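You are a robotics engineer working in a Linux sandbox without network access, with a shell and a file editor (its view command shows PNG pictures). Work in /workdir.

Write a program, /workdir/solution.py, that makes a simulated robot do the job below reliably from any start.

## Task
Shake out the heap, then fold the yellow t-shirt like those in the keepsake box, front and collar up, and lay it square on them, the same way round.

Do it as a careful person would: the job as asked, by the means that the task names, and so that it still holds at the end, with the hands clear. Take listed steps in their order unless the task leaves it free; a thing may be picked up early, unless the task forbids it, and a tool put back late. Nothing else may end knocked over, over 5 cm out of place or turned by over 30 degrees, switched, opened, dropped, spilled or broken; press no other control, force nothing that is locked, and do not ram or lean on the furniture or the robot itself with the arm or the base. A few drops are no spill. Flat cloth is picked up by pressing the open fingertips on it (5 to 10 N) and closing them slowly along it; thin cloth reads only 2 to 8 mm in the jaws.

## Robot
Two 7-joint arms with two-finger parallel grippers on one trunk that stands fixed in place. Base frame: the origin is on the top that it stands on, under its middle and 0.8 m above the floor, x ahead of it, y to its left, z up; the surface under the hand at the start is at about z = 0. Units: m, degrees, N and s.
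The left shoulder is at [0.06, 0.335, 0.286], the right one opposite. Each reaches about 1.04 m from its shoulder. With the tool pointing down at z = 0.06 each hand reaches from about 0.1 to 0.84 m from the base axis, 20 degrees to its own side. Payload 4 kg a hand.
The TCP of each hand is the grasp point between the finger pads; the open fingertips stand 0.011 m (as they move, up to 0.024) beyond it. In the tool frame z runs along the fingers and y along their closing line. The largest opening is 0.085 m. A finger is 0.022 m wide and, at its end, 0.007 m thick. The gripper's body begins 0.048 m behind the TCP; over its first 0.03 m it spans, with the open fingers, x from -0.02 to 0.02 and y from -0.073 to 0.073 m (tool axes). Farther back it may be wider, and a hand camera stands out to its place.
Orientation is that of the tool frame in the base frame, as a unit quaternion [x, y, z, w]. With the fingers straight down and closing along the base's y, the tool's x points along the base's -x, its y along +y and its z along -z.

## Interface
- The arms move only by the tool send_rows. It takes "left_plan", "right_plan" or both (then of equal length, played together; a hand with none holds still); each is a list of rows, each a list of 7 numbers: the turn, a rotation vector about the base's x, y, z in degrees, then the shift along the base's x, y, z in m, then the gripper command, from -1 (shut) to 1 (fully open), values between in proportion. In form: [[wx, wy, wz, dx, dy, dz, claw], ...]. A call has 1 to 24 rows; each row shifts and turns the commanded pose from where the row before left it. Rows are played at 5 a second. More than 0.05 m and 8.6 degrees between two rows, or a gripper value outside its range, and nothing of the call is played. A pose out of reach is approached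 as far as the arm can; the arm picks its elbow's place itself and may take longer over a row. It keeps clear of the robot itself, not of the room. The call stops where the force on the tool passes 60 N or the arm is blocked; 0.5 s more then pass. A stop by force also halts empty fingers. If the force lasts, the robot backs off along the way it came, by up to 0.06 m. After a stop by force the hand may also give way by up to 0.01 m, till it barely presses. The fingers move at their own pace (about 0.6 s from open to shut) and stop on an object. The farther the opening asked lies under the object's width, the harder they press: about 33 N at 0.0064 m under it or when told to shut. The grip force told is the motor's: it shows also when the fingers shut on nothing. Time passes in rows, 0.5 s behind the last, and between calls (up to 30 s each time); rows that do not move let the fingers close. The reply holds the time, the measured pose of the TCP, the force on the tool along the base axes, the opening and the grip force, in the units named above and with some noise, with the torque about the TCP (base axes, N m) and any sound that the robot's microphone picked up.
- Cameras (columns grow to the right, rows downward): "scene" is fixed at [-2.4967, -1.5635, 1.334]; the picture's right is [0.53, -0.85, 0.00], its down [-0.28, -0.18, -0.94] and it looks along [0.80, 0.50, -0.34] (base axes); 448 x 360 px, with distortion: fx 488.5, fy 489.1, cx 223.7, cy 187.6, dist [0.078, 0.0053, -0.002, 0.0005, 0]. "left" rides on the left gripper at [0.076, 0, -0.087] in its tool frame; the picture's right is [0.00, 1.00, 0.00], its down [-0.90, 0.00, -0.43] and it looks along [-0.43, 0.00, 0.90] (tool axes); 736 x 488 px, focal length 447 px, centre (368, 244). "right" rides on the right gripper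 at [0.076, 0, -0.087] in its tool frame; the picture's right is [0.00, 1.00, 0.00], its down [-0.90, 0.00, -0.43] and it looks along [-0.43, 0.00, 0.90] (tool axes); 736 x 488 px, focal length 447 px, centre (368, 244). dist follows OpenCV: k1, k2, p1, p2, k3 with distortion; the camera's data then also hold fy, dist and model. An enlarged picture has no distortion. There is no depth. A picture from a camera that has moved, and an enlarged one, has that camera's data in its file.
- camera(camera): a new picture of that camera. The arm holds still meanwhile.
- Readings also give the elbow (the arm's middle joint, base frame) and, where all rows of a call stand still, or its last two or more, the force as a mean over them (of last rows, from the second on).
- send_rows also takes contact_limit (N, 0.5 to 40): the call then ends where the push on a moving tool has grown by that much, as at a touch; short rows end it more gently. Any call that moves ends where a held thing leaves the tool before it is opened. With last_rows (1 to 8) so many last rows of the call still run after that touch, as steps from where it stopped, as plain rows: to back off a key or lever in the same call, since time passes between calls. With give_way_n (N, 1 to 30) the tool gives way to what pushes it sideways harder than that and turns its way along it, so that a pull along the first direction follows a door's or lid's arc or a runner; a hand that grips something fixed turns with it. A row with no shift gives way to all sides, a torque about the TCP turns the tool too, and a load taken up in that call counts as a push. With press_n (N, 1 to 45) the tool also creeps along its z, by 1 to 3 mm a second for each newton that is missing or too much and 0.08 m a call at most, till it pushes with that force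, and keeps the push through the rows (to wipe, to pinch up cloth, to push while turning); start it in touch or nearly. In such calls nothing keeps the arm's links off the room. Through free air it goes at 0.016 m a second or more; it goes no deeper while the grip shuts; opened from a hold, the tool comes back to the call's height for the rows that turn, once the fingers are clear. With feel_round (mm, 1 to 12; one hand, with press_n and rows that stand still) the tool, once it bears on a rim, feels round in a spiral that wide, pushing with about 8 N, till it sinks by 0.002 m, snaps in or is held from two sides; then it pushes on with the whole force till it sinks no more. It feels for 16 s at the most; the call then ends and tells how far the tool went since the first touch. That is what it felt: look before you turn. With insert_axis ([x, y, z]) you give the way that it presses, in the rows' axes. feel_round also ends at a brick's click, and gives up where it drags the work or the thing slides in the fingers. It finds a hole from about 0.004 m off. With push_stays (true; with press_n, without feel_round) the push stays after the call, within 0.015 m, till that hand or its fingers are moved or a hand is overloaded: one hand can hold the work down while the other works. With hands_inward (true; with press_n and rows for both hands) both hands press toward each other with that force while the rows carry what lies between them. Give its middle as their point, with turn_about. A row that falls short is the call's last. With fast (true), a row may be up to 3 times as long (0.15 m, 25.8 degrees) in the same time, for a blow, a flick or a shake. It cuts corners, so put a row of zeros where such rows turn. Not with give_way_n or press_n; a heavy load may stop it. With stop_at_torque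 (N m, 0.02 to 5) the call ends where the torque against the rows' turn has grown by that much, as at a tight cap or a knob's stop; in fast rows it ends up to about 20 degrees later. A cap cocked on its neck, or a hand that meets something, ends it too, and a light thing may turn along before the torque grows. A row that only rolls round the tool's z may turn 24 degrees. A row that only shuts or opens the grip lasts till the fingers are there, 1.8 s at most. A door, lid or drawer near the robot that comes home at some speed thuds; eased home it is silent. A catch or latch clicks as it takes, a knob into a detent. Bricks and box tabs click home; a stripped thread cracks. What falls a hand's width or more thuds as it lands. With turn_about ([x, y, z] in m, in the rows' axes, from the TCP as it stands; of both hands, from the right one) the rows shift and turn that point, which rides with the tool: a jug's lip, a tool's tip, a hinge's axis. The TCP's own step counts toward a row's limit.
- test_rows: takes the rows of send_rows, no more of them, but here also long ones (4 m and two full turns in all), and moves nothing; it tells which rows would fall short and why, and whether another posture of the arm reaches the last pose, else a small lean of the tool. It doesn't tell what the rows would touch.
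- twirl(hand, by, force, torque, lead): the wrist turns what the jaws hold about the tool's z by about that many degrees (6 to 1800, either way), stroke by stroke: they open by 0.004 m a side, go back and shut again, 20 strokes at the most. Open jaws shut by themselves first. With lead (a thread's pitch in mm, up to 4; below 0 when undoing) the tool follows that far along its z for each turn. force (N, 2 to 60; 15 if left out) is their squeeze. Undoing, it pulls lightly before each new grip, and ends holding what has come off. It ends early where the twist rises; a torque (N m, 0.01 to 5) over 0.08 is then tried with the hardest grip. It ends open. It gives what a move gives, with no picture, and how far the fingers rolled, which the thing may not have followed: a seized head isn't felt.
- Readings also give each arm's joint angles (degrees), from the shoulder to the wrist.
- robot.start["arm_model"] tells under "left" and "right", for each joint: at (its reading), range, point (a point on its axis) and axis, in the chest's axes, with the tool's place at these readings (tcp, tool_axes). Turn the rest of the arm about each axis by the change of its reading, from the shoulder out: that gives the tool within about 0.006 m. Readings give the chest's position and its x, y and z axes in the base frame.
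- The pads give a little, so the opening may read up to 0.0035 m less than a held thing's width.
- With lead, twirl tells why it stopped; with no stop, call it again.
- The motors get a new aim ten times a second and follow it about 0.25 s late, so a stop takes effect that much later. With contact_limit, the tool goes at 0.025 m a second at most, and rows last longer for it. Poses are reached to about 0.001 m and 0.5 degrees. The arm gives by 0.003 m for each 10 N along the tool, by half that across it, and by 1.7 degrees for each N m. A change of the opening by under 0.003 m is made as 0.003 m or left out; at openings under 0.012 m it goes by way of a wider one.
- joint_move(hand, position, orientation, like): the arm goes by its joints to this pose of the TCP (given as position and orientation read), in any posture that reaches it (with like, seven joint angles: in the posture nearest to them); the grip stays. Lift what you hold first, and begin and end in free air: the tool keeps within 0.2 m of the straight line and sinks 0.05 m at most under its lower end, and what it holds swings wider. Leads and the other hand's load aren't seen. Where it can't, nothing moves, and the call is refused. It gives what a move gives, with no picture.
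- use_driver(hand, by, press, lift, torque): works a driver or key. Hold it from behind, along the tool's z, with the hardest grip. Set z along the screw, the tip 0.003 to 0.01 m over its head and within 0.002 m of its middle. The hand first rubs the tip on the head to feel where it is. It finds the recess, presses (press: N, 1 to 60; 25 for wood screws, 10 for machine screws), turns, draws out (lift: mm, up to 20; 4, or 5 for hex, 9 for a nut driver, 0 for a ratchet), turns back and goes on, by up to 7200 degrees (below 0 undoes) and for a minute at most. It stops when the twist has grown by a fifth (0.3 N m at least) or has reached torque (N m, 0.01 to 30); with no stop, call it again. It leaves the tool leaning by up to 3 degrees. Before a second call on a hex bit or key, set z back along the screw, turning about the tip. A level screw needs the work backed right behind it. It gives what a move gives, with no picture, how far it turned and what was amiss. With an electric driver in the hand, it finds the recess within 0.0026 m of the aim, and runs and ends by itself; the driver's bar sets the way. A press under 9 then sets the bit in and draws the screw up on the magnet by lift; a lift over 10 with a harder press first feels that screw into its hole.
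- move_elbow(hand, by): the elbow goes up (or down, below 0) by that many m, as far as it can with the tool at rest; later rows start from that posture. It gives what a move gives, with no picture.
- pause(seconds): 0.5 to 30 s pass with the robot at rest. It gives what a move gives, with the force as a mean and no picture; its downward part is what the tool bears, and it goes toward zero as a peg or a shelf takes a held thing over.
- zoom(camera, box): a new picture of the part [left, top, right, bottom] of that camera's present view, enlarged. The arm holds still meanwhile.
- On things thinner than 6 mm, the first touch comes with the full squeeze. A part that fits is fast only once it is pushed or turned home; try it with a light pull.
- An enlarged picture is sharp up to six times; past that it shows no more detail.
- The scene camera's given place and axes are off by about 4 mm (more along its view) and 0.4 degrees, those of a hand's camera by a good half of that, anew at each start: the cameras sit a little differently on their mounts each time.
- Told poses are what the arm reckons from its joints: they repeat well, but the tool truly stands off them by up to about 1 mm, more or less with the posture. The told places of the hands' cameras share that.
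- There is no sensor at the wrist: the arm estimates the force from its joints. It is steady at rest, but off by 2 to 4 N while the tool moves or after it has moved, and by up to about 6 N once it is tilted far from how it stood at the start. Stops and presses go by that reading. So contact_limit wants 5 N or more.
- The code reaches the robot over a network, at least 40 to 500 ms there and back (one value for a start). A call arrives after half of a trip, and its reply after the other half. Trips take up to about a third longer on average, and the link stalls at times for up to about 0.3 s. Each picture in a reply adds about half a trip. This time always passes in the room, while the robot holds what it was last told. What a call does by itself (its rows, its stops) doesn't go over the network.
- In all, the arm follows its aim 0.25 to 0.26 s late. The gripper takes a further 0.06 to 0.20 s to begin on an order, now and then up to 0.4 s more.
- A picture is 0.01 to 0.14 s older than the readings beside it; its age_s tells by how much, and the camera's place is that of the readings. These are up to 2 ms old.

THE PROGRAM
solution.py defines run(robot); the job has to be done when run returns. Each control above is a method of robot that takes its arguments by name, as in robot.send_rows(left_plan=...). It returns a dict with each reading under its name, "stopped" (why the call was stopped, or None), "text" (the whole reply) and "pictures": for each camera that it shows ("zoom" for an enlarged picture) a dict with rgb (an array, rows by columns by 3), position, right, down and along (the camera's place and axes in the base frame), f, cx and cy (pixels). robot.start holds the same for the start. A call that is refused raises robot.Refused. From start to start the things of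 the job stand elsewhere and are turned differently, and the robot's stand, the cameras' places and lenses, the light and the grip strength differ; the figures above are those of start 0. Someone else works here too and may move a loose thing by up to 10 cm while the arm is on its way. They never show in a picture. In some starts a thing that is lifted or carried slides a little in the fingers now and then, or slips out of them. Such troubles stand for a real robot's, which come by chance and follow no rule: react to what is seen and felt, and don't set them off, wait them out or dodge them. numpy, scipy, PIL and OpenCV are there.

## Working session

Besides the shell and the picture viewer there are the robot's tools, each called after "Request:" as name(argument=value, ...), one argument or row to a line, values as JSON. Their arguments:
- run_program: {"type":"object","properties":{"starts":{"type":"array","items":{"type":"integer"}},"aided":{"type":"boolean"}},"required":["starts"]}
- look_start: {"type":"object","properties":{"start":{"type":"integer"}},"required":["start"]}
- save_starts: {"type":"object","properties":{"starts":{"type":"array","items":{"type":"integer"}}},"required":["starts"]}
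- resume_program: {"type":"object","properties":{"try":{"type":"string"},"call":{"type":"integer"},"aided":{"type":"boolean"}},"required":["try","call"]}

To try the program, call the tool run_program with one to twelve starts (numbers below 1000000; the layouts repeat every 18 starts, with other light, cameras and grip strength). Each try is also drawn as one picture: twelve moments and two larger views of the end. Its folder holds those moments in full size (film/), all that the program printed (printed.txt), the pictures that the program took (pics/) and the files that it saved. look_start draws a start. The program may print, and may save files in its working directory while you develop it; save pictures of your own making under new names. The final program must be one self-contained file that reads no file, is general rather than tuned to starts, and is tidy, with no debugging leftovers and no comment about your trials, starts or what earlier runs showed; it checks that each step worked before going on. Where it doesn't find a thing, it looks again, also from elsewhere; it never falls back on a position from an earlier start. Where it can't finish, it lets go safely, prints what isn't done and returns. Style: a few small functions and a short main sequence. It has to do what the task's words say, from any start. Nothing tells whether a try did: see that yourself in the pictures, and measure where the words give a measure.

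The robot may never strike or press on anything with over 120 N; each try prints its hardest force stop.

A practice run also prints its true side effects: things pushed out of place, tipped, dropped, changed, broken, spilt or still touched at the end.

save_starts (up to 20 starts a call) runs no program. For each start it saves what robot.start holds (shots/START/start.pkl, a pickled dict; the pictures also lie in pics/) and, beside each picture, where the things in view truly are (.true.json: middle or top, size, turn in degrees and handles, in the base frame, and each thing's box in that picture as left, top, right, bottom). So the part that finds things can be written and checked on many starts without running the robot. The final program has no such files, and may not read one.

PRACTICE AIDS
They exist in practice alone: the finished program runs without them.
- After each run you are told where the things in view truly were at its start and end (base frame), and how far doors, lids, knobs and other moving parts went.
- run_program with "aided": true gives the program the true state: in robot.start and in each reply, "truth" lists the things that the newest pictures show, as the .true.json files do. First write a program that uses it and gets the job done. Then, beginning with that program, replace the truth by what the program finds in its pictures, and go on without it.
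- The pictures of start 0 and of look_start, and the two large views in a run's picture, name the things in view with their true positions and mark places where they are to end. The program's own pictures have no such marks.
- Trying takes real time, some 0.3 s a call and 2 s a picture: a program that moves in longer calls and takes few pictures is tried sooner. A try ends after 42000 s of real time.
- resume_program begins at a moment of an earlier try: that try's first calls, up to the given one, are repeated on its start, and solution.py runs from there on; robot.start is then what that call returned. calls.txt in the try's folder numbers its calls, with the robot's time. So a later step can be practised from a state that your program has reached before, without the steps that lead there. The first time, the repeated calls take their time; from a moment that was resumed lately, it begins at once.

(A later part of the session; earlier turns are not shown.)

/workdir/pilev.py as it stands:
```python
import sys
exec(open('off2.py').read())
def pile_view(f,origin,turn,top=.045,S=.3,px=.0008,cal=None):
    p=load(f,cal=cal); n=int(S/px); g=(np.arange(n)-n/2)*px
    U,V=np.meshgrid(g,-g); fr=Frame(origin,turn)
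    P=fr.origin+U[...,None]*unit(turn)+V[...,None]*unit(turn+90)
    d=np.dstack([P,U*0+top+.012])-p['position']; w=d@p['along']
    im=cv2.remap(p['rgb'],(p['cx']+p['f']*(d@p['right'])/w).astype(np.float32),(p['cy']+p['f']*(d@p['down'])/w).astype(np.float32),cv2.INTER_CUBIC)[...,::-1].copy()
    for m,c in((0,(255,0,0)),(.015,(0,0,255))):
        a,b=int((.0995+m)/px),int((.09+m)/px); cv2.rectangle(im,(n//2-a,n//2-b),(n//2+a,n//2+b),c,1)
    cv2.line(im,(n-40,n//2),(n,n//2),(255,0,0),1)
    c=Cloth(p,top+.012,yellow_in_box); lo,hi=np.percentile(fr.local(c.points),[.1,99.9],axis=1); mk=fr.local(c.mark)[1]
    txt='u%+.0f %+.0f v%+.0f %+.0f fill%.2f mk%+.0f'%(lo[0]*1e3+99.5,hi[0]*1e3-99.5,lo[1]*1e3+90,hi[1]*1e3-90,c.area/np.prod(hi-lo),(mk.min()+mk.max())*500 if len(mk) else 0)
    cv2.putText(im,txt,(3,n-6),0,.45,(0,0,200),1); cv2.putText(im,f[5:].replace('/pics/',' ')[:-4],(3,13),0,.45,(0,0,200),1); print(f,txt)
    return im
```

Request:
run_program(
  starts=[316,327,340,341,342,343,344,345,349,352,353,356],
)

```text
start 316: the program ran to its end; ended at 526 s after 211 calls; force stops 0; side effects: none; picture: runs/043_start316/film.png
truly, at the start (base frame, m): small yellow t-shirt middle [0.077, 0.162, 0.023], its own corners (two of the hem, then the upper outer ends) [[0.16, 0.2, 0.002], [0.079, 0.243, 0.015], [0.005, 0.238, 0.011], [0.131, 0.07, 0.001]], the middle of its top edge [-0.035, 0.174, 0.015], 24% lying open; hole punch lever middle [0.638, 0.47, 0.114], turned to -0.0 degrees (shut 0.0, open 48.0); label printer delete key middle [0.488, 0.647, 0.029], slid to -0.0 (shut 0.0, open 0.003); tape lid middle [0.555, 0.684, 0.053], turned to -0.0 degrees (shut 0.0, open 105.0); label printer print key middle [0.434, 0.647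, 0.029], slid to -0.0 (shut 0.0, open 0.003); label printer i key middle [0.488, 0.678, 0.029], slid to -0.0 (shut 0.0, open 0.003); rubber stamp middle [0.37, 0.56, 0.039], turned 90.0 degrees; hole punch middle [0.598, 0.47, 0.034], turned -90.0 degrees; label printer r key middle [0.461, 0.678, 0.029], slid to -0.0 (shut 0.0, open 0.003); label printer h key middle [0.488, 0.7, 0.029], slid to -0.0 (shut 0.0, open 0.003); label printer q key middle [0.461, 0.7, 0.029], slid to -0.0 (shut 0.0, open 0.003); label printer z key middle [0.434, 0.7, 0.029], slid to -0.0 (shut 0.0, open 0.003); label printer g key middle [0.488, 0.723, 0.029], slid to -0.0 (shut 0.0, open 0.003); label printer p key middle [0.461, 0.723, 0.029], slid to -0.0 (shut 0.0, open 0.003); label printer y key middle [0.434, 0.723, 0.029], slid to -0.0 (shut 0.0, open 0.003); label printer f key middle [0.488, 0.745, 0.029], slid to -0.0 (shut 0.0, open 0.003)
truly, at the end (base frame, m): small yellow t-shirt middle [0.024, 0.579, 0.058], its own corners (two of the hem, then the upper outer ends) [[0.1, 0.597, 0.046], [0.089, 0.534, 0.058], [0.03, 0.608, 0.056], [0.043, 0.575, 0.046]], the middle of its top edge [0.124, 0.575, 0.047], 29% lying open; folded blue t-shirt middle [0.031, 0.574, 0.034], turned -90.0 degrees; folded pink t-shirt middle [0.025, 0.568, 0.014], turned -92.0 degrees; keepsake box middle [0.028, 0.57, 0.012], turned -90.0 degrees; embossing press lever middle [0.626, 0.21, 0.118], turned to -0.0 degrees (shut 0.0, open 48.0); booklet stapler lever middle [0.62, -0.03, 0.102], turned to -0.0 degrees (shut 0.0, open 48.0); embossing press middle [0.598, 0.21, 0.036], turned -90.0 degrees; booklet stapler middle [0.598, -0.03, 0.034], turned -90.0 degrees; lease middle [0.0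, 0.88, 0.0], its own corners [[0.105, 1.029, 0.0], [-0.105, 1.029, 0.0], [-0.105, 0.732, 0.0], [0.105, 0.732, 0.0]], 100% lying open; loan card middle [0.23, 0.55, 0.001], turned -180.0 degrees
truly, parts that move: hole punch lever turns from 0 (shut) to 48 (open) degrees: -0 at the start, -0 to -0 on the way, -0 at the end; label printer delete key slides from 0 (shut) to 3 (open) mm: -0 at the start, -0 to -0 on the way, -0 at the end; tape lid turns from 0 (shut) to 105 (open) degrees: -0 at the start, -0 to -0 on the way, -0 at the end; label printer print key slides from 0 (shut) to 3 (open) mm: -0 at the start, -0 to -0 on the way, -0 at the end; label printer i key slides from 0 (shut) to 3 (open) mm: -0 at the start, -0 to -0 on the way, -0 at the end; label printer r key slides from 0 (shut) to 3 (open) mm: -0 at the start, -0 to -0 on the way, -0 at the end; label printer h key slides from 0 (shut) to 3 (open) mm: -0 at the start, -0 to -0 on the way, -0 at the end; label printer q key slides from 0 (shut) to 3 (open) mm: -0 at the start, -0 to -0 on the way, -0 at the end
Doing it again, because it is creased
The yellow t-shirt lies folded on the pile.

start 327: the program ran to its end; ended at 395 s after 143 calls; force stops 0; side effects: none; picture: runs/043_start327/film.png
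truly, at the start (base frame, m): small yellow t-shirt middle [-0.009, -0.164, 0.023], its own corners (two of the hem, then the upper outer ends) [[-0.083, -0.218, 0.002], [0.005, -0.244, 0.015], [0.077, -0.223, 0.011], [-0.081, -0.085, 0.001]], the middle of its top edge [0.103, -0.153, 0.015], 24% lying open
truly, at the end (base frame, m): small yellow t-shirt middle [0.02, -0.532, 0.06], its own corners (two of the hem, then the upper outer ends) [[-0.068, -0.547, 0.046], [-0.043, -0.498, 0.05], [-0.002, -0.555, 0.062], [0.015, -0.529, 0.046]], the middle of its top edge [-0.079, -0.54, 0.053], 27% lying open; folded blue t-shirt middle [0.019, -0.525, 0.034], turned 90.0 degrees; folded pink t-shirt middle [0.025, -0.518, 0.014], turned 88.0 degrees; keepsake box middle [0.022, -0.52, 0.012], turned 90.0 degrees; embossing press lever middle [-0.576, -0.16, 0.118], turned to -0.0 degrees (shut 0.0, open 48.0); loan card middle [-0.18, -0.5, 0.001], turned 0.0 degrees; lease middle [0.05, -0.83, 0.0], its own corners [[-0.055, -0.978, 0.0], [0.155, -0.979, 0.0], [0.155, -0.682, 0.0], [-0.055, -0.681, 0.0]], 100% lying open; embossing press middle [-0.548, -0.16, 0.036], turned 90.0 degrees; ink pad middle [-0.22, -0.63, 0.008], turned 90.0 degrees
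truly, parts that move: embossing press lever turns from 0 (shut) to 48 (open) degrees: -0 at the start, -0 to -0 on the way, -0 at the end; hole punch lever turns from 0 (shut) to 48 (open) degrees: -0 at the start, -0 to -0 on the way, -0 at the end; booklet stapler lever turns from 0 (shut) to 48 (open) degrees: -0 at the start, -0 to -0 on the way, -0 at the end; staple tray slides from 0 (shut) to 48 (open) mm: 0 at the start, 0 to 0 on the way, 0 at the end; label printer print key slides from 0 (shut) to 3 (open) mm: -0 at the start, -0 to -0 on the way, -0 at the end; label printer delete key slides from 0 (shut) to 3 (open) mm: -0 at the start, -0 to -0 on the way, -0 at the end; tape lid turns from 0 (shut) to 105 (open) degrees: -0 at the start, -0 to -0 on the way, -0 at the end; label printer i key slides from 0 (shut) to 3 (open) mm: -0 at the start, -0 to -0 on the way, -0 at the end
The yellow t-shirt lies folded on the pile.

start 340: the program ran to its end; ended at 792 s after 284 calls; force stops 0; side effects: none; picture: runs/043_start340/film.png
truly, at the start (base frame, m): small yellow t-shirt middle [0.14, 0.136, 0.023], its own corners (two of the hem, then the upper outer ends) [[0.231, 0.124, 0.002], [0.185, 0.203, 0.015], [0.118, 0.238, 0.011], [0.139, 0.028, 0.001]], the middle of its top edge [0.051, 0.204, 0.015], 24% lying open; rubber stamp middle [0.42, 0.51, 0.039], turned 90.0 degrees; label printer print key middle [0.484, 0.597, 0.029], slid to -0.0 (shut 0.0, open 0.003); label printer r key middle [0.511, 0.628, 0.029], slid to -0.0 (shut 0.0, open 0.003); label printer z key middle [0.484, 0.651, 0.029], slid to -0.0 (shut 0.0, open 0.003); label printer delete key middle [0.538, 0.597, 0.029], slid to -0.0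 (shut 0.0, open 0.003); booklet stapler lever middle [0.67, -0.08, 0.102], turned to -0.0 degrees (shut 0.0, open 48.0); label printer q key middle [0.511, 0.651, 0.029], slid to -0.0 (shut 0.0, open 0.003); label printer y key middle [0.484, 0.673, 0.029], slid to -0.0 (shut 0.0, open 0.003); label printer i key middle [0.538, 0.628, 0.029], slid to -0.0 (shut 0.0, open 0.003); label printer p key middle [0.511, 0.673, 0.029], slid to -0.0 (shut 0.0, open 0.003); label printer h key middle [0.538, 0.651, 0.029], slid to -0.0 (shut 0.0, open 0.003); label printer x key middle [0.484, 0.696, 0.029], slid to -0.0 (shut 0.0, open 0.003); tape lid middle [0.605, 0.634, 0.053], turned to -0.0 degrees (shut 0.0, open 105.0); label printer g key middle [0.538, 0.673, 0.029], slid to -0.0 (shut 0.0, open 0.003); label printer o key middle [0.511, 0.696, 0.029], slid to -0.0 (shut 0.0, open 0.003)
truly, at the end (base frame, m): small yellow t-shirt middle [0.076, 0.522, 0.059], its own corners (two of the hem, then the upper outer ends) [[0.144, 0.52, 0.046], [0.128, 0.474, 0.06], [0.104, 0.556, 0.059], [0.095, 0.514, 0.046]], the middle of its top edge [0.177, 0.52, 0.046], 29% lying open; folded blue t-shirt middle [0.083, 0.524, 0.034], turned -91.0 degrees; folded pink t-shirt middle [0.077, 0.517, 0.014], turned -93.0 degrees; keepsake box middle [0.078, 0.52, 0.012], turned -90.0 degrees; embossing press lever middle [0.676, 0.16, 0.118], turned to -0.0 degrees (shut 0.0, open 48.0); embossing press middle [0.647, 0.16, 0.036], turned -90.0 degrees; loan card middle [0.28, 0.5, 0.001], turned -180.0 degrees; lease middle [0.05, 0.83, 0.0], its own corners [[0.155, 0.979, 0.0], [-0.055, 0.978, 0.0], [-0.055, 0.681, 0.0], [0.155, 0.682, 0.0]], 100% lying open; booklet stapler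 lever middle [0.67, -0.08, 0.102], turned to -0.0 degrees (shut 0.0, open 48.0)
truly, parts that move: label printer print key slides from 0 (shut) to 3 (open) mm: -0 at the start, -0 to -0 on the way, -0 at the end; label printer r key slides from 0 (shut) to 3 (open) mm: -0 at the start, -0 to -0 on the way, -0 at the end; label printer z key slides from 0 (shut) to 3 (open) mm: -0 at the start, -0 to -0 on the way, -0 at the end; label printer delete key slides from 0 (shut) to 3 (open) mm: -0 at the start, -0 to -0 on the way, -0 at the end; booklet stapler lever turns from 0 (shut) to 48 (open) degrees: -0 at the start, -0 to -0 on the way, -0 at the end; label printer q key slides from 0 (shut) to 3 (open) mm: -0 at the start, -0 to -0 on the way, -0 at the end; label printer y key slides from 0 (shut) to 3 (open) mm: -0 at the start, -0 to -0 on the way, -0 at the end; label printer i key slides from 0 (shut) to 3 (open) mm: -0 at the start, -0 to -0 on the way, -0 at the end
Doing it again, because it is not square on the pile
The yellow t-shirt lies folded on the pile.

start 341: the program ran to its end; ended at 277 s after 108 calls; force stops 0; side effects: none; picture: runs/043_start341/film.png
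truly, at the start (base frame, m): small yellow t-shirt middle [0.126, 0.149, 0.023], its own corners (two of the hem, then the upper outer ends) [[0.215, 0.133, 0.002], [0.174, 0.214, 0.015], [0.109, 0.252, 0.011], [0.118, 0.042, 0.001]], the middle of its top edge [0.04, 0.222, 0.015], 24% lying open; rubber stamp middle [0.42, 0.51, 0.039], turned 90.0 degrees; label printer print key middle [0.484, 0.597, 0.029], slid to -0.0 (shut 0.0, open 0.003); hole punch lever middle [0.688, 0.42, 0.114], turned to -0.0 degrees (shut 0.0, open 48.0); label printer delete key middle [0.538, 0.597, 0.029], slid to -0.0 (shut 0.0, open 0.003); label printer r key middle [0.511, 0.628, 0.029], slid to -0.0 (shut 0.0, open 0.003); label printer z key middle [0.484, 0.65, 0.029], slid to -0.0 (shut 0.0, open 0.003); label printer i key middle [0.538, 0.628, 0.029], slid to -0.0 (shut 0.0, open 0.003); loan card middle [0.28, 0.5, 0.001], turned -180.0 degrees; label printer q key middle [0.511, 0.65, 0.029], slid to -0.0 (shut 0.0, open 0.003); tape lid middle [0.605, 0.634, 0.053], turned to -0.0 degrees (shut 0.0, open 105.0); label printer h key middle [0.538, 0.65, 0.029], slid to -0.0 (shut 0.0, open 0.003); embossing press lever middle [0.676, 0.16, 0.118], turned to -0.0 degrees (shut 0.0, open 48.0); label printer y key middle [0.484, 0.673, 0.029], slid to -0.0 (shut 0.0, open 0.003); label printer p key middle [0.511, 0.673, 0.029], slid to -0.0 (shut 0.0, open 0.003); label printer g key middle [0.538, 0.673, 0.029], slid to -0.0 (shut 0.0, open 0.003)
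truly, at the end (base frame, m): small yellow t-shirt middle [0.07, 0.53, 0.058], its own corners (two of the hem, then the upper outer ends) [[0.139, 0.544, 0.046], [0.123, 0.481, 0.06], [0.091, 0.548, 0.066], [0.093, 0.529, 0.049]], the middle of its top edge [0.173, 0.521, 0.047], 30% lying open; folded blue t-shirt middle [0.081, 0.525, 0.034], turned -90.0 degrees; folded pink t-shirt middle [0.075, 0.518, 0.014], turned -92.0 degrees; keepsake box middle [0.078, 0.52, 0.012], turned -90.0 degrees; embossing press lever middle [0.676, 0.16, 0.118], turned to -0.0 degrees (shut 0.0, open 48.0); embossing press middle [0.648, 0.16, 0.036], turned -90.0 degrees; lease middle [0.05, 0.83, 0.0], its own corners [[0.155, 0.979, 0.0], [-0.055, 0.979, 0.0], [-0.055, 0.682, 0.0], [0.155, 0.682, 0.0]], 100% lying open; loan card middle [0.28, 0.5, 0.001], turned -180.0 degrees; booklet stapler lever middle [0.67, -0.08, 0.102], turned to -0.0 degrees (shut 0.0, open 48.0)
truly, parts that move: label printer print key slides from 0 (shut) to 3 (open) mm: -0 at the start, -0 to -0 on the way, -0 at the end; hole punch lever turns from 0 (shut) to 48 (open) degrees: -0 at the start, -0 to -0 on the way, -0 at the end; label printer delete key slides from 0 (shut) to 3 (open) mm: -0 at the start, -0 to -0 on the way, -0 at the end; label printer r key slides from 0 (shut) to 3 (open) mm: -0 at the start, -0 to -0 on the way, -0 at the end; label printer z key slides from 0 (shut) to 3 (open) mm: -0 at the start, -0 to -0 on the way, -0 at the end; label printer i key slides from 0 (shut) to 3 (open) mm: -0 at the start, -0 to -0 on the way, -0 at the end; label printer q key slides from 0 (shut) to 3 (open) mm: -0 at the start, -0 to -0 on the way, -0 at the end; tape lid turns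 from 0 (shut) to 105 (open) degrees: -0 at the start, -0 to -0 on the way, -0 at the end
The yellow t-shirt lies folded on the pile.

start 342: the program ran to its end; ended at 260 s after 108 calls; force stops 0; side effects: none; picture: runs/043_start342/film.png
truly, at the start (base frame, m): small yellow t-shirt middle [0.089, 0.173, 0.023], its own corners (two of the hem, then the upper outer ends) [[0.162, 0.227, 0.002], [0.075, 0.253, 0.015], [0.003, 0.232, 0.011], [0.161, 0.094, 0.001]], the middle of its top edge [-0.023, 0.161, 0.015], 24% lying open; label printer print key middle [0.484, 0.597, 0.029], slid to -0.0 (shut 0.0, open 0.003); label printer z key middle [0.484, 0.651, 0.029], slid to -0.0 (shut 0.0, open 0.003); label printer r key middle [0.511, 0.628, 0.029], slid to -0.0 (shut 0.0, open 0.003); label printer y key middle [0.484, 0.673, 0.029], slid to -0.0 (shut 0.0, open 0.003); label printer q key middle [0.511, 0.651, 0.029], slid to -0.0 (shut 0.0, open 0.003); label printer p key middle [0.511, 0.673, 0.029], slid to -0.0 (shut 0.0, open 0.003); label printer x key middle [0.484, 0.696, 0.029], slid to -0.0 (shut 0.0, open 0.003); label printer delete key middle [0.538, 0.597, 0.029], slid to -0.0 (shut 0.0, open 0.003); label printer i key middle [0.538, 0.628, 0.029], slid to -0.0 (shut 0.0, open 0.003); label printer h key middle [0.538, 0.651, 0.029], slid to -0.0 (shut 0.0, open 0.003); rubber stamp middle [0.42, 0.51, 0.039], turned 90.0 degrees; label printer o key middle [0.511, 0.696, 0.029], slid to -0.0 (shut 0.0, open 0.003); label printer g key middle [0.538, 0.673, 0.029], slid to -0.0 (shut 0.0, open 0.003); label printer w key middle [0.484, 0.718, 0.029], slid to -0.0 (shut 0.0, open 0.003); label printer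 n key middle [0.511, 0.718, 0.029], slid to -0.0 (shut 0.0, open 0.003)
truly, at the end (base frame, m): small yellow t-shirt middle [0.067, 0.512, 0.058], its own corners (two of the hem, then the upper outer ends) [[0.129, 0.515, 0.052], [0.129, 0.482, 0.049], [0.093, 0.537, 0.058], [0.111, 0.499, 0.046]], the middle of its top edge [0.174, 0.508, 0.046], 31% lying open; folded blue t-shirt middle [0.076, 0.517, 0.034], turned -90.0 degrees; folded pink t-shirt middle [0.07, 0.51, 0.014], turned -93.0 degrees; keepsake box middle [0.074, 0.512, 0.012], turned -91.0 degrees; embossing press lever middle [0.676, 0.16, 0.118], turned to -0.0 degrees (shut 0.0, open 48.0); embossing press middle [0.647, 0.16, 0.036], turned -90.0 degrees; loan card middle [0.28, 0.5, 0.001], turned -180.0 degrees; lease middle [0.05, 0.83, 0.0], its own corners [[0.155, 0.979, 0.0], [-0.055, 0.978, 0.0], [-0.055, 0.681, 0.0], [0.155, 0.682, 0.0]], 100% lying open; booklet stapler lever middle [0.67, -0.08, 0.102], turned to -0.0 degrees (shut 0.0, open 48.0)
truly, parts that move: label printer print key slides from 0 (shut) to 3 (open) mm: -0 at the start, -0 to -0 on the way, -0 at the end; label printer z key slides from 0 (shut) to 3 (open) mm: -0 at the start, -0 to -0 on the way, -0 at the end; label printer r key slides from 0 (shut) to 3 (open) mm: -0 at the start, -0 to -0 on the way, -0 at the end; label printer y key slides from 0 (shut) to 3 (open) mm: -0 at the start, -0 to -0 on the way, -0 at the end; label printer q key slides from 0 (shut) to 3 (open) mm: -0 at the start, -0 to -0 on the way, -0 at the end; label printer p key slides from 0 (shut) to 3 (open) mm: -0 at the start, -0 to -0 on the way, -0 at the end; label printer x key slides from 0 (shut) to 3 (open) mm: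 -0 at the start, -0 to -0 on the way, -0 at the end; label printer delete key slides from 0 (shut) to 3 (open) mm: -0 at the start, -0 to -0 on the way, -0 at the end
The yellow t-shirt lies folded on the pile.

start 343: the program ran to its end; ended at 291 s after 115 calls; force stops 0; side effects: none; picture: runs/043_start343/film.png
truly, at the start (base frame, m): small yellow t-shirt middle [0.011, -0.164, 0.023], its own corners (two of the hem, then the upper outer ends) [[-0.065, -0.214, 0.002], [0.021, -0.244, 0.015], [0.094, -0.226, 0.011], [-0.058, -0.082, 0.001]], the middle of its top edge [0.123, -0.157, 0.015], 24% lying open
truly, at the end (base frame, m): small yellow t-shirt middle [0.03, -0.533, 0.061], its own corners (two of the hem, then the upper outer ends) [[-0.044, -0.565, 0.046], [-0.015, -0.512, 0.062], [-0.001, -0.558, 0.058], [0.01, -0.527, 0.048]], the middle of its top edge [-0.068, -0.547, 0.046], 28% lying open; folded blue t-shirt middle [0.02, -0.525, 0.034], turned 91.0 degrees; folded pink t-shirt middle [0.025, -0.518, 0.014], turned 88.0 degrees; keepsake box middle [0.022, -0.52, 0.012], turned 90.0 degrees; embossing press lever middle [-0.576, -0.16, 0.118], turned to -0.0 degrees (shut 0.0, open 48.0); lease middle [0.05, -0.83, 0.0], its own corners [[-0.055, -0.979, 0.0], [0.155, -0.979, 0.0], [0.155, -0.682, 0.0], [-0.055, -0.682, 0.0]], 100% lying open; loan card middle [-0.18, -0.5, 0.001], turned 0.0 degrees; embossing press middle [-0.548, -0.16, 0.036], turned 90.0 degrees; ink pad middle [-0.22, -0.63, 0.008], turned 90.0 degrees
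truly, parts that move: embossing press lever turns from 0 (shut) to 48 (open) degrees: -0 at the start, -0 to -0 on the way, -0 at the end; hole punch lever turns from 0 (shut) to 48 (open) degrees: -0 at the start, -0 to -0 on the way, -0 at the end; booklet stapler lever turns from 0 (shut) to 48 (open) degrees: -0 at the start, -0 to -0 on the way, -0 at the end; eyelet press lever turns from 0 (shut) to 48 (open) degrees: -0 at the start, -0 to -0 on the way, -0 at the end; label printer print key slides from 0 (shut) to 3 (open) mm: -0 at the start, -0 to -0 on the way, -0 at the end; label printer delete key slides from 0 (shut) to 3 (open) mm: -0 at the start, -0 to -0 on the way, -0 at the end; label printer r key slides from 0 (shut) to 3 (open) mm: -0 at the start, -0 to -0 on the way, -0 at the end; label printer z key slides from 0 (shut) to 3 (open) mm: -0 at the start, -0 to -0 on the way, -0 at the end
The yellow t-shirt lies folded on the pile.

start 344: the program ran to its end; ended at 425 s after 171 calls; force stops 0; side effects: none; picture: runs/043_start344/film.png
truly, at the start (base frame, m): small yellow t-shirt middle [-0.03, -0.184, 0.023], its own corners (two of the hem, then the upper outer ends) [[-0.116, -0.215, 0.002], [-0.039, -0.264, 0.015], [0.036, -0.264, 0.011], [-0.078, -0.088, 0.001]], the middle of its top edge [0.08, -0.204, 0.015], 24% lying open
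truly, at the end (base frame, m): small yellow t-shirt middle [0.033, -0.528, 0.059], its own corners (two of the hem, then the upper outer ends) [[-0.024, -0.512, 0.046], [-0.036, -0.484, 0.05], [0.018, -0.547, 0.062], [0.004, -0.518, 0.046]], the middle of its top edge [-0.069, -0.535, 0.046], 29% lying open; folded blue t-shirt middle [0.021, -0.526, 0.034], turned 91.0 degrees; folded pink t-shirt middle [0.025, -0.519, 0.014], turned 89.0 degrees; keepsake box middle [0.022, -0.52, 0.012], turned 90.0 degrees; embossing press lever middle [-0.576, -0.16, 0.118], turned to -0.0 degrees (shut 0.0, open 48.0); loan card middle [-0.18, -0.5, 0.001], turned 0.0 degrees; embossing press middle [-0.548, -0.16, 0.036], turned 90.0 degrees; lease middle [0.05, -0.83, 0.0], its own corners [[-0.055, -0.979, 0.0], [0.155, -0.979, 0.0], [0.155, -0.682, 0.0], [-0.055, -0.682, 0.0]], 100% lying open; ink pad middle [-0.22, -0.63, 0.008], turned 90.0 degrees
truly, parts that move: embossing press lever turns from 0 (shut) to 48 (open) degrees: -0 at the start, -0 to -0 on the way, -0 at the end; hole punch lever turns from 0 (shut) to 48 (open) degrees: -0 at the start, -0 to -0 on the way, -0 at the end; booklet stapler lever turns from 0 (shut) to 48 (open) degrees: -0 at the start, -0 to -0 on the way, -0 at the end; eyelet press lever turns from 0 (shut) to 48 (open) degrees: -0 at the start, -0 to -0 on the way, -0 at the end; shavings drawer slides from 0 (shut) to 52 (open) mm: 0 at the start, 0 to 0 on the way, 0 at the end; sharpener crank turns from 0 (shut) to 360 (open) degrees: 0 at the start, 0 to 0 on the way, 0 at the end; tape lid turns from 0 (shut) to 105 (open) degrees: -0 at the start, -0 to -0 on the way, -0 at the end; label printer delete key slides from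 0 (shut) to 3 (open) mm: -0 at the start, -0 to -0 on the way, -0 at the end
The yellow t-shirt lies folded on the pile.

start 345: the program ran to its end; ended at 591 s after 217 calls; force stops 0; side effects: none; picture: runs/043_start345/film.png
truly, at the start (base frame, m): small yellow t-shirt middle [-0.009, -0.164, 0.023], its own corners (two of the hem, then the upper outer ends) [[-0.083, -0.218, 0.002], [0.005, -0.244, 0.015], [0.077, -0.223, 0.011], [-0.081, -0.085, 0.001]], the middle of its top edge [0.103, -0.153, 0.015], 24% lying open
truly, at the end (base frame, m): small yellow t-shirt middle [0.027, -0.531, 0.059], its own corners (two of the hem, then the upper outer ends) [[-0.04, -0.542, 0.046], [-0.038, -0.502, 0.049], [-0.001, -0.567, 0.058], [0.001, -0.529, 0.046]], the middle of its top edge [-0.073, -0.532, 0.046], 29% lying open; folded blue t-shirt middle [0.019, -0.525, 0.034], turned 90.0 degrees; folded pink t-shirt middle [0.024, -0.518, 0.014], turned 88.0 degrees; keepsake box middle [0.022, -0.52, 0.012], turned 90.0 degrees; embossing press lever middle [-0.576, -0.16, 0.118], turned to -0.0 degrees (shut 0.0, open 48.0); lease middle [0.05, -0.83, 0.0], its own corners [[-0.055, -0.978, 0.0], [0.155, -0.979, 0.0], [0.155, -0.682, 0.0], [-0.055, -0.681, 0.0]], 100% lying open; loan card middle [-0.18, -0.5, 0.001], turned 0.0 degrees; embossing press middle [-0.548, -0.16, 0.036], turned 90.0 degrees
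truly, parts that move: hole punch lever turns from 0 (shut) to 48 (open) degrees: -0 at the start, -0 to -0 on the way, -0 at the end; label printer print key slides from 0 (shut) to 3 (open) mm: -0 at the start, -0 to -0 on the way, -0 at the end; label printer delete key slides from 0 (shut) to 3 (open) mm: -0 at the start, -0 to -0 on the way, -0 at the end; label printer r key slides from 0 (shut) to 3 (open) mm: -0 at the start, -0 to -0 on the way, -0 at the end; label printer z key slides from 0 (shut) to 3 (open) mm: -0 at the start, -0 to -0 on the way, -0 at the end; label printer i key slides from 0 (shut) to 3 (open) mm: -0 at the start, -0 to -0 on the way, -0 at the end; label printer q key slides from 0 (shut) to 3 (open) mm: -0 at the start, -0 to -0 on the way, -0 at the end; label printer y key slides from 0 (shut) to 3 (open) mm: -0 at the start, -0 to -0 on the way, -0 at the end
Doing it again, because it is creased
The yellow t-shirt lies folded on the pile.

start 349: the program ran to its end; ended at 375 s after 143 calls; force stops 0; side effects: none; picture: runs/043_start349/film.png
truly, at the start (base frame, m): small yellow t-shirt middle [-0.018, -0.174, 0.023], its own corners (two of the hem, then the upper outer ends) [[-0.108, -0.187, 0.002], [-0.042, -0.251, 0.015], [0.031, -0.266, 0.011], [-0.046, -0.07, 0.001]], the middle of its top edge [0.087, -0.215, 0.015], 24% lying open
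truly, at the end (base frame, m): small yellow t-shirt middle [0.026, -0.527, 0.06], its own corners (two of the hem, then the upper outer ends) [[-0.042, -0.528, 0.046], [-0.032, -0.475, 0.057], [0.017, -0.567, 0.069], [0.018, -0.546, 0.053]], the middle of its top edge [-0.078, -0.522, 0.046], 28% lying open; folded blue t-shirt middle [0.019, -0.526, 0.034], turned 90.0 degrees; folded pink t-shirt middle [0.024, -0.518, 0.014], turned 88.0 degrees; keepsake box middle [0.022, -0.52, 0.012], turned 90.0 degrees; embossing press lever middle [-0.576, -0.16, 0.118], turned to -0.0 degrees (shut 0.0, open 48.0); loan card middle [-0.18, -0.5, 0.001], turned 0.0 degrees; lease middle [0.05, -0.83, 0.0], its own corners [[-0.055, -0.979, 0.0], [0.155, -0.979, 0.0], [0.155, -0.682, 0.0], [-0.055, -0.682, 0.0]], 100% lying open; embossing press middle [-0.548, -0.16, 0.036], turned 90.0 degrees; ink pad middle [-0.22, -0.63, 0.008], turned 90.0 degrees
truly, parts that move: embossing press lever turns from 0 (shut) to 48 (open) degrees: -0 at the start, -0 to -0 on the way, -0 at the end; hole punch lever turns from 0 (shut) to 48 (open) degrees: -0 at the start, -0 to -0 on the way, -0 at the end; booklet stapler lever turns from 0 (shut) to 48 (open) degrees: -0 at the start, -0 to -0 on the way, -0 at the end; eyelet press lever turns from 0 (shut) to 48 (open) degrees: -0 at the start, -0 to -0 on the way, -0 at the end; shavings drawer slides from 0 (shut) to 52 (open) mm: 0 at the start, 0 to 0 on the way, 0 at the end; label printer print key slides from 0 (shut) to 3 (open) mm: -0 at the start, -0 to -0 on the way, -0 at the end; tape lid turns from 0 (shut) to 105 (open) degrees: -0 at the start, -0 to -0 on the way, -0 at the end; label printer switch turns from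 0 (shut) to 24 (open) degrees: 0 at the start, 0 to 0 on the way, 0 at the end
The yellow t-shirt lies folded on the pile.

start 352: the program ran to its end; ended at 273 s after 107 calls; force stops 0; side effects: none; picture: runs/043_start352/film.png
truly, at the start (base frame, m): small yellow t-shirt middle [0.077, 0.163, 0.023], its own corners (two of the hem, then the upper outer ends) [[0.16, 0.2, 0.002], [0.079, 0.243, 0.015], [0.004, 0.238, 0.011], [0.131, 0.07, 0.001]], the middle of its top edge [-0.035, 0.174, 0.015], 24% lying open; rubber stamp middle [0.37, 0.56, 0.039], turned 90.0 degrees; hole punch lever middle [0.638, 0.47, 0.114], turned to -0.0 degrees (shut 0.0, open 48.0); label printer print key middle [0.434, 0.647, 0.029], slid to -0.0 (shut 0.0, open 0.003); label printer delete key middle [0.488, 0.647, 0.029], slid to -0.0 (shut 0.0, open 0.003); label printer r key middle [0.461, 0.678, 0.029], slid to -0.0 (shut 0.0, open 0.003); booklet stapler lever middle [0.62, -0.03, 0.102], turned to -0.0 degrees (shut 0.0, open 48.0); label printer i key middle [0.488, 0.678, 0.029], slid to -0.0 (shut 0.0, open 0.003); label printer z key middle [0.434, 0.701, 0.029], slid to -0.0 (shut 0.0, open 0.003); loan card middle [0.23, 0.55, 0.001], turned -180.0 degrees; label printer q key middle [0.461, 0.701, 0.029], slid to -0.0 (shut 0.0, open 0.003); tape lid middle [0.555, 0.684, 0.053], turned to -0.0 degrees (shut 0.0, open 105.0); embossing press lever middle [0.626, 0.21, 0.118], turned to -0.0 degrees (shut 0.0, open 48.0); label printer h key middle [0.488, 0.701, 0.029], slid to -0.0 (shut 0.0, open 0.003); hole punch middle [0.597, 0.47, 0.034], turned -90.0 degrees; label printer y key middle [0.434, 0.723, 0.029], slid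 to -0.0 (shut 0.0, open 0.003)
truly, at the end (base frame, m): small yellow t-shirt middle [0.019, 0.573, 0.059], its own corners (two of the hem, then the upper outer ends) [[0.093, 0.594, 0.046], [0.086, 0.569, 0.052], [0.03, 0.615, 0.066], [0.056, 0.581, 0.045]], the middle of its top edge [0.123, 0.579, 0.046], 27% lying open; folded blue t-shirt middle [0.029, 0.576, 0.034], turned -89.0 degrees; folded pink t-shirt middle [0.024, 0.569, 0.014], turned -91.0 degrees; keepsake box middle [0.028, 0.57, 0.012], turned -90.0 degrees; embossing press lever middle [0.626, 0.21, 0.118], turned to -0.0 degrees (shut 0.0, open 48.0); booklet stapler lever middle [0.62, -0.03, 0.102], turned to -0.0 degrees (shut 0.0, open 48.0); embossing press middle [0.597, 0.21, 0.036], turned -90.0 degrees; booklet stapler middle [0.598, -0.03, 0.034], turned -90.0 degrees; loan card middle [0.23, 0.55, 0.001], turned -180.0 degrees; lease middle [0.0, 0.88, 0.0], its own corners [[0.105, 1.029, 0.0], [-0.105, 1.028, 0.0], [-0.105, 0.731, 0.0], [0.105, 0.732, 0.0]], 100% lying open
truly, parts that move: hole punch lever turns from 0 (shut) to 48 (open) degrees: -0 at the start, -0 to -0 on the way, -0 at the end; label printer print key slides from 0 (shut) to 3 (open) mm: -0 at the start, -0 to -0 on the way, -0 at the end; label printer delete key slides from 0 (shut) to 3 (open) mm: -0 at the start, -0 to -0 on the way, -0 at the end; label printer r key slides from 0 (shut) to 3 (open) mm: -0 at the start, -0 to -0 on the way, -0 at the end; booklet stapler lever turns from 0 (shut) to 48 (open) degrees: -0 at the start, -0 to -0 on the way, -0 at the end; label printer i key slides from 0 (shut) to 3 (open) mm: -0 at the start, -0 to -0 on the way, -0 at the end; label printer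 z key slides from 0 (shut) to 3 (open) mm: -0 at the start, -0 to -0 on the way, -0 at the end; label printer q key slides from 0 (shut) to 3 (open) mm: -0 at the start, -0 to -0 on the way, -0 at the end
The yellow t-shirt lies folded on the pile.

start 353: the program ran to its end; ended at 285 s after 115 calls; force stops 0; side effects: none; picture: runs/043_start353/film.png
truly, at the start (base frame, m): small yellow t-shirt middle [-0.037, -0.163, 0.023], its own corners (two of the hem, then the upper outer ends) [[-0.114, -0.21, 0.002], [-0.029, -0.243, 0.015], [0.044, -0.229, 0.011], [-0.102, -0.078, 0.001]], the middle of its top edge [0.076, -0.16, 0.015], 24% lying open
truly, at the end (base frame, m): small yellow t-shirt middle [0.025, -0.527, 0.058], its own corners (two of the hem, then the upper outer ends) [[-0.036, -0.552, 0.046], [-0.017, -0.488, 0.057], [0.018, -0.565, 0.067], [0.021, -0.558, 0.051]], the middle of its top edge [-0.081, -0.506, 0.046], 30% lying open; folded blue t-shirt middle [0.021, -0.526, 0.034], turned 91.0 degrees; folded pink t-shirt middle [0.025, -0.519, 0.014], turned 89.0 degrees; keepsake box middle [0.022, -0.52, 0.012], turned 90.0 degrees; embossing press lever middle [-0.576, -0.16, 0.118], turned to -0.0 degrees (shut 0.0, open 48.0); loan card middle [-0.18, -0.5, 0.001], turned 0.0 degrees; embossing press middle [-0.548, -0.16, 0.036], turned 90.0 degrees; lease middle [0.05, -0.83, 0.0], its own corners [[-0.055, -0.978, 0.0], [0.155, -0.979, 0.0], [0.155, -0.682, 0.0], [-0.055, -0.681, 0.0]], 100% lying open
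truly, parts that move: embossing press lever turns from 0 (shut) to 48 (open) degrees: -0 at the start, -0 to -0 on the way, -0 at the end; hole punch lever turns from 0 (shut) to 48 (open) degrees: -0 at the start, -0 to -0 on the way, -0 at the end; booklet stapler lever turns from 0 (shut) to 48 (open) degrees: -0 at the start, -0 to -0 on the way, -0 at the end; eyelet press lever turns from 0 (shut) to 48 (open) degrees: -0 at the start, -0 to -0 on the way, -0 at the end; label printer print key slides from 0 (shut) to 3 (open) mm: -0 at the start, -0 to -0 on the way, -0 at the end; label printer delete key slides from 0 (shut) to 3 (open) mm: -0 at the start, -0 to -0 on the way, -0 at the end; label printer r key slides from 0 (shut) to 3 (open) mm: -0 at the start, -0 to -0 on the way, -0 at the end; label printer z key slides from 0 (shut) to 3 (open) mm: -0 at the start, -0 to -0 on the way, -0 at the end
The yellow t-shirt lies folded on the pile.

start 356: the program ran to its end; ended at 299 s after 115 calls; force stops 0; side effects: none; picture: runs/043_start356/film.png
truly, at the start (base frame, m): small yellow t-shirt middle [0.054, -0.177, 0.023], its own corners (two of the hem, then the upper outer ends) [[-0.032, -0.209, 0.002], [0.046, -0.257, 0.015], [0.121, -0.257, 0.011], [0.005, -0.081, 0.001]], the middle of its top edge [0.164, -0.196, 0.015], 24% lying open
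truly, at the end (base frame, m): small yellow t-shirt middle [0.026, -0.576, 0.058], its own corners (two of the hem, then the upper outer ends) [[-0.063, -0.587, 0.046], [-0.05, -0.535, 0.053], [0.011, -0.586, 0.063], [0.009, -0.575, 0.046]], the middle of its top edge [-0.066, -0.572, 0.058], 29% lying open; folded blue t-shirt middle [0.02, -0.576, 0.034], turned 91.0 degrees; folded pink t-shirt middle [0.025, -0.569, 0.014], turned 89.0 degrees; keepsake box middle [0.022, -0.57, 0.012], turned 90.0 degrees; embossing press lever middle [-0.576, -0.21, 0.118], turned to -0.0 degrees (shut 0.0, open 48.0); loan card middle [-0.18, -0.55, 0.001], turned 0.0 degrees; lease middle [0.05, -0.88, 0.0], its own corners [[-0.055, -1.028, 0.0], [0.155, -1.029, 0.0], [0.155, -0.732, 0.0], [-0.055, -0.731, 0.0]], 100% lying open; booklet stapler lever middle [-0.57, 0.03, 0.102], turned to -0.0 degrees (shut 0.0, open 48.0); embossing press middle [-0.548, -0.21, 0.036], turned 90.0 degrees; ink pad middle [-0.22, -0.68, 0.008], turned 90.0 degrees
truly, parts that move: embossing press lever turns from 0 (shut) to 48 (open) degrees: -0 at the start, -0 to -0 on the way, -0 at the end; hole punch lever turns from 0 (shut) to 48 (open) degrees: -0 at the start, -0 to -0 on the way, -0 at the end; label printer print key slides from 0 (shut) to 3 (open) mm: -0 at the start, -0 to -0 on the way, -0 at the end; label printer delete key slides from 0 (shut) to 3 (open) mm: -0 at the start, -0 to -0 on the way, -0 at the end; label printer r key slides from 0 (shut) to 3 (open) mm: -0 at the start, -0 to -0 on the way, -0 at the end; label printer z key slides from 0 (shut) to 3 (open) mm: -0 at the start, -0 to -0 on the way, -0 at the end; label printer i key slides from 0 (shut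) to 3 (open) mm: -0 at the start, -0 to -0 on the way, -0 at the end; label printer q key slides from 0 (shut) to 3 (open) mm: -0 at the start, -0 to -0 on the way, -0 at the end
The yellow t-shirt lies folded on the pile.
```

```bash
cd /workdir; cmp solution.py runs/043_start356/solution.py && echo same; cp solution.py my/solution_043.py; python3 lays.py '043*' | paste - - | sed 's/runs\/043_start//;s/\/pics\// /' | cut -c1-190
```

```text
same
316 141_left.png u-5 -5 v+5 +5 fill0.87 mk-1	    +v [57, 76, 80, 97] -v [-85, -83, -82] rough 0.20 it is creased
316 256_left.png u-3 -2 v+6 +12 fill0.91 mk-3	    +v [83, 89, 96, 102] -v [-83, -83, -84] rough 0.10 None
327 180_right.png u+5 +7 v+6 +5 fill0.91 mk+2	    +v [81, 84, 92, 95] -v [-80, -82, -84] rough 0.05 None
340 193_left.png u-7 -0 v-4 -26 fill0.90 mk-6	    +v [64, 64, 63, 56] -v [-88, -92, -95] rough 0.07 it is not square on the pile
340 335_left.png u+3 +6 v-2 +3 fill0.92 mk-8	    +v [86, 89, 91, 94] -v [-85, -89, -92] rough 0.07 None
341 140_left.png u-4 +4 v+2 +14 fill0.92 mk-1	    +v [103, 103, 101, 97] -v [-87, -87, -88] rough 0.13 None
342 138_left.png u-8 +4 v-5 +2 fill0.91 mk-5	    +v [74, 79, 86, 90] -v [-96, -94, -94] rough 0.07 None
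343 147_right.png u-6 -4 v+7 +6 fill0.89 mk+4	    +v [85, 89, 96, 96] -v [-81, -81, -81] rough 0.08 None
344 210_right.png u-10 -6 v+6 +7 fill0.90 mk+4	    +v [83, 87, 93, 95] -v [-82, -81, -82] rough 0.10 None
345 147_right.png u-2 -3 v+3 +2 fill0.88 mk-4	    +v [66, 69, 86, 91] -v [-86, -85, -85] rough 0.22 it is creased
345 260_right.png u-0 -1 v+5 +10 fill0.92 mk+1	    +v [88, 99, 99, 98] -v [-82, -84, -86] rough 0.05 None
349 178_right.png u-4 +4 v+6 -3 fill0.90 mk-1	    +v [69, 73, 83, 87] -v [-81, -81, -82] rough 0.07 None
352 138_left.png u-6 +0 v+2 -10 fill0.90 mk-2	    +v [68, 72, 76, 78] -v [-87, -83, -80] rough 0.07 None
353 147_right.png u+7 +4 v+3 +13 fill0.89 mk-7	    +v [104, 99, 94, 87] -v [-84, -86, -87] rough 0.04 None
356 147_right.png u+1 -4 v+1 +7 fill0.93 mk-4	    +v [86, 90, 95, 97] -v [-84, -85, -88] rough 0.05 None
```

View /workdir/my/a.png

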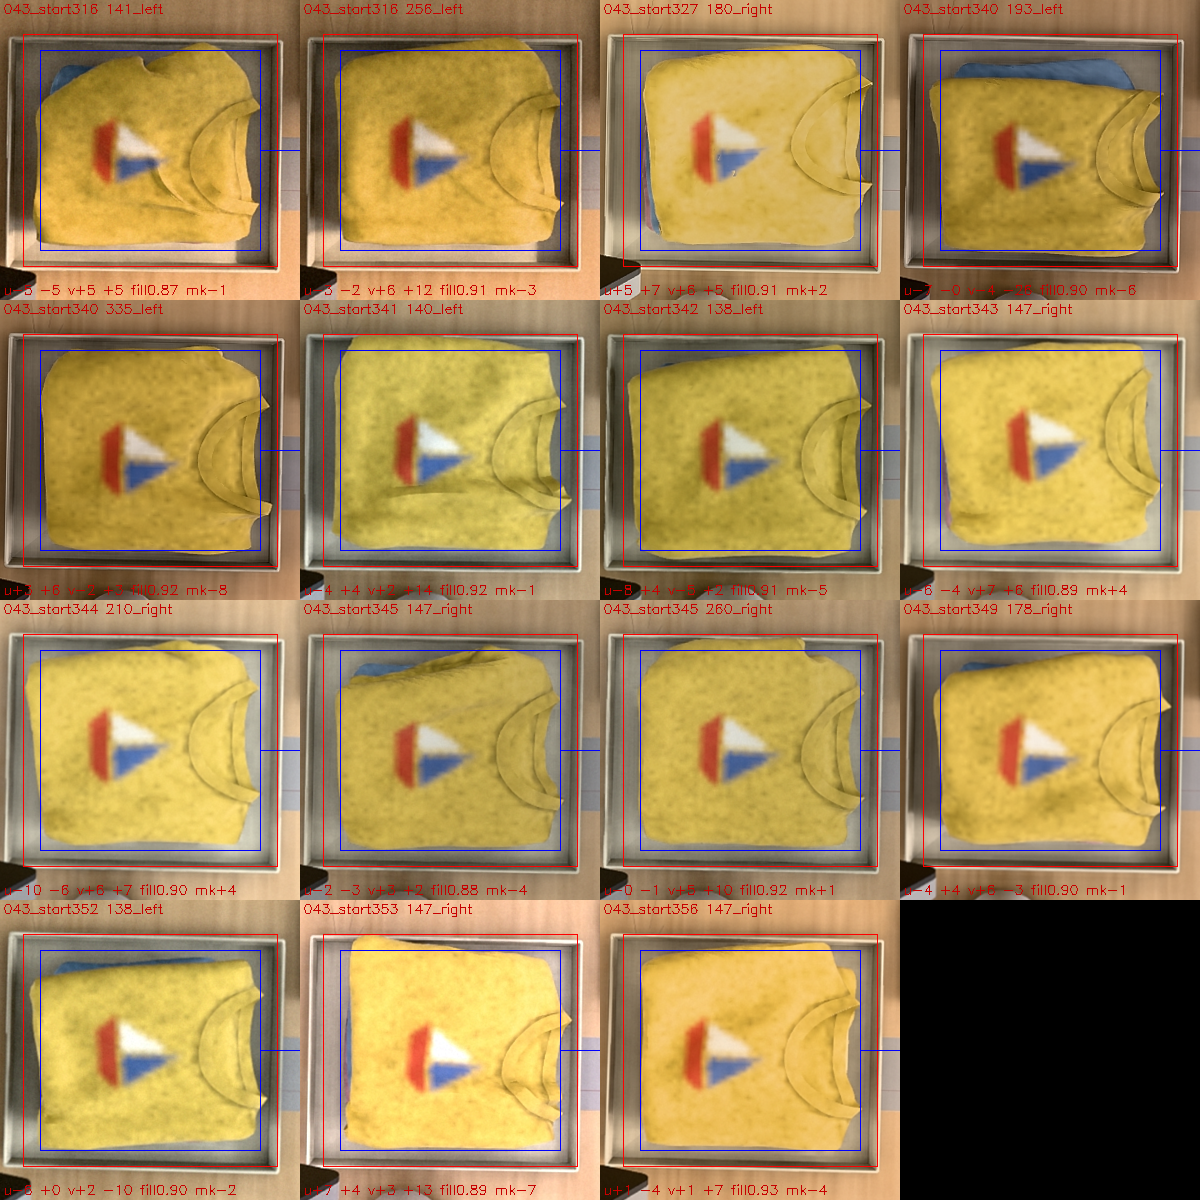

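```bash
cd /workdir && cmp solution.py my/solution_043.py && echo identical && python3 -m py_compile solution.py && echo compiles && wc -l solution.py && grep -nE "open\(|truth|imwrite|pickle|np\.load|np\.save" solution.py | head
```

```text
identical
compiles
903 solution.py
```

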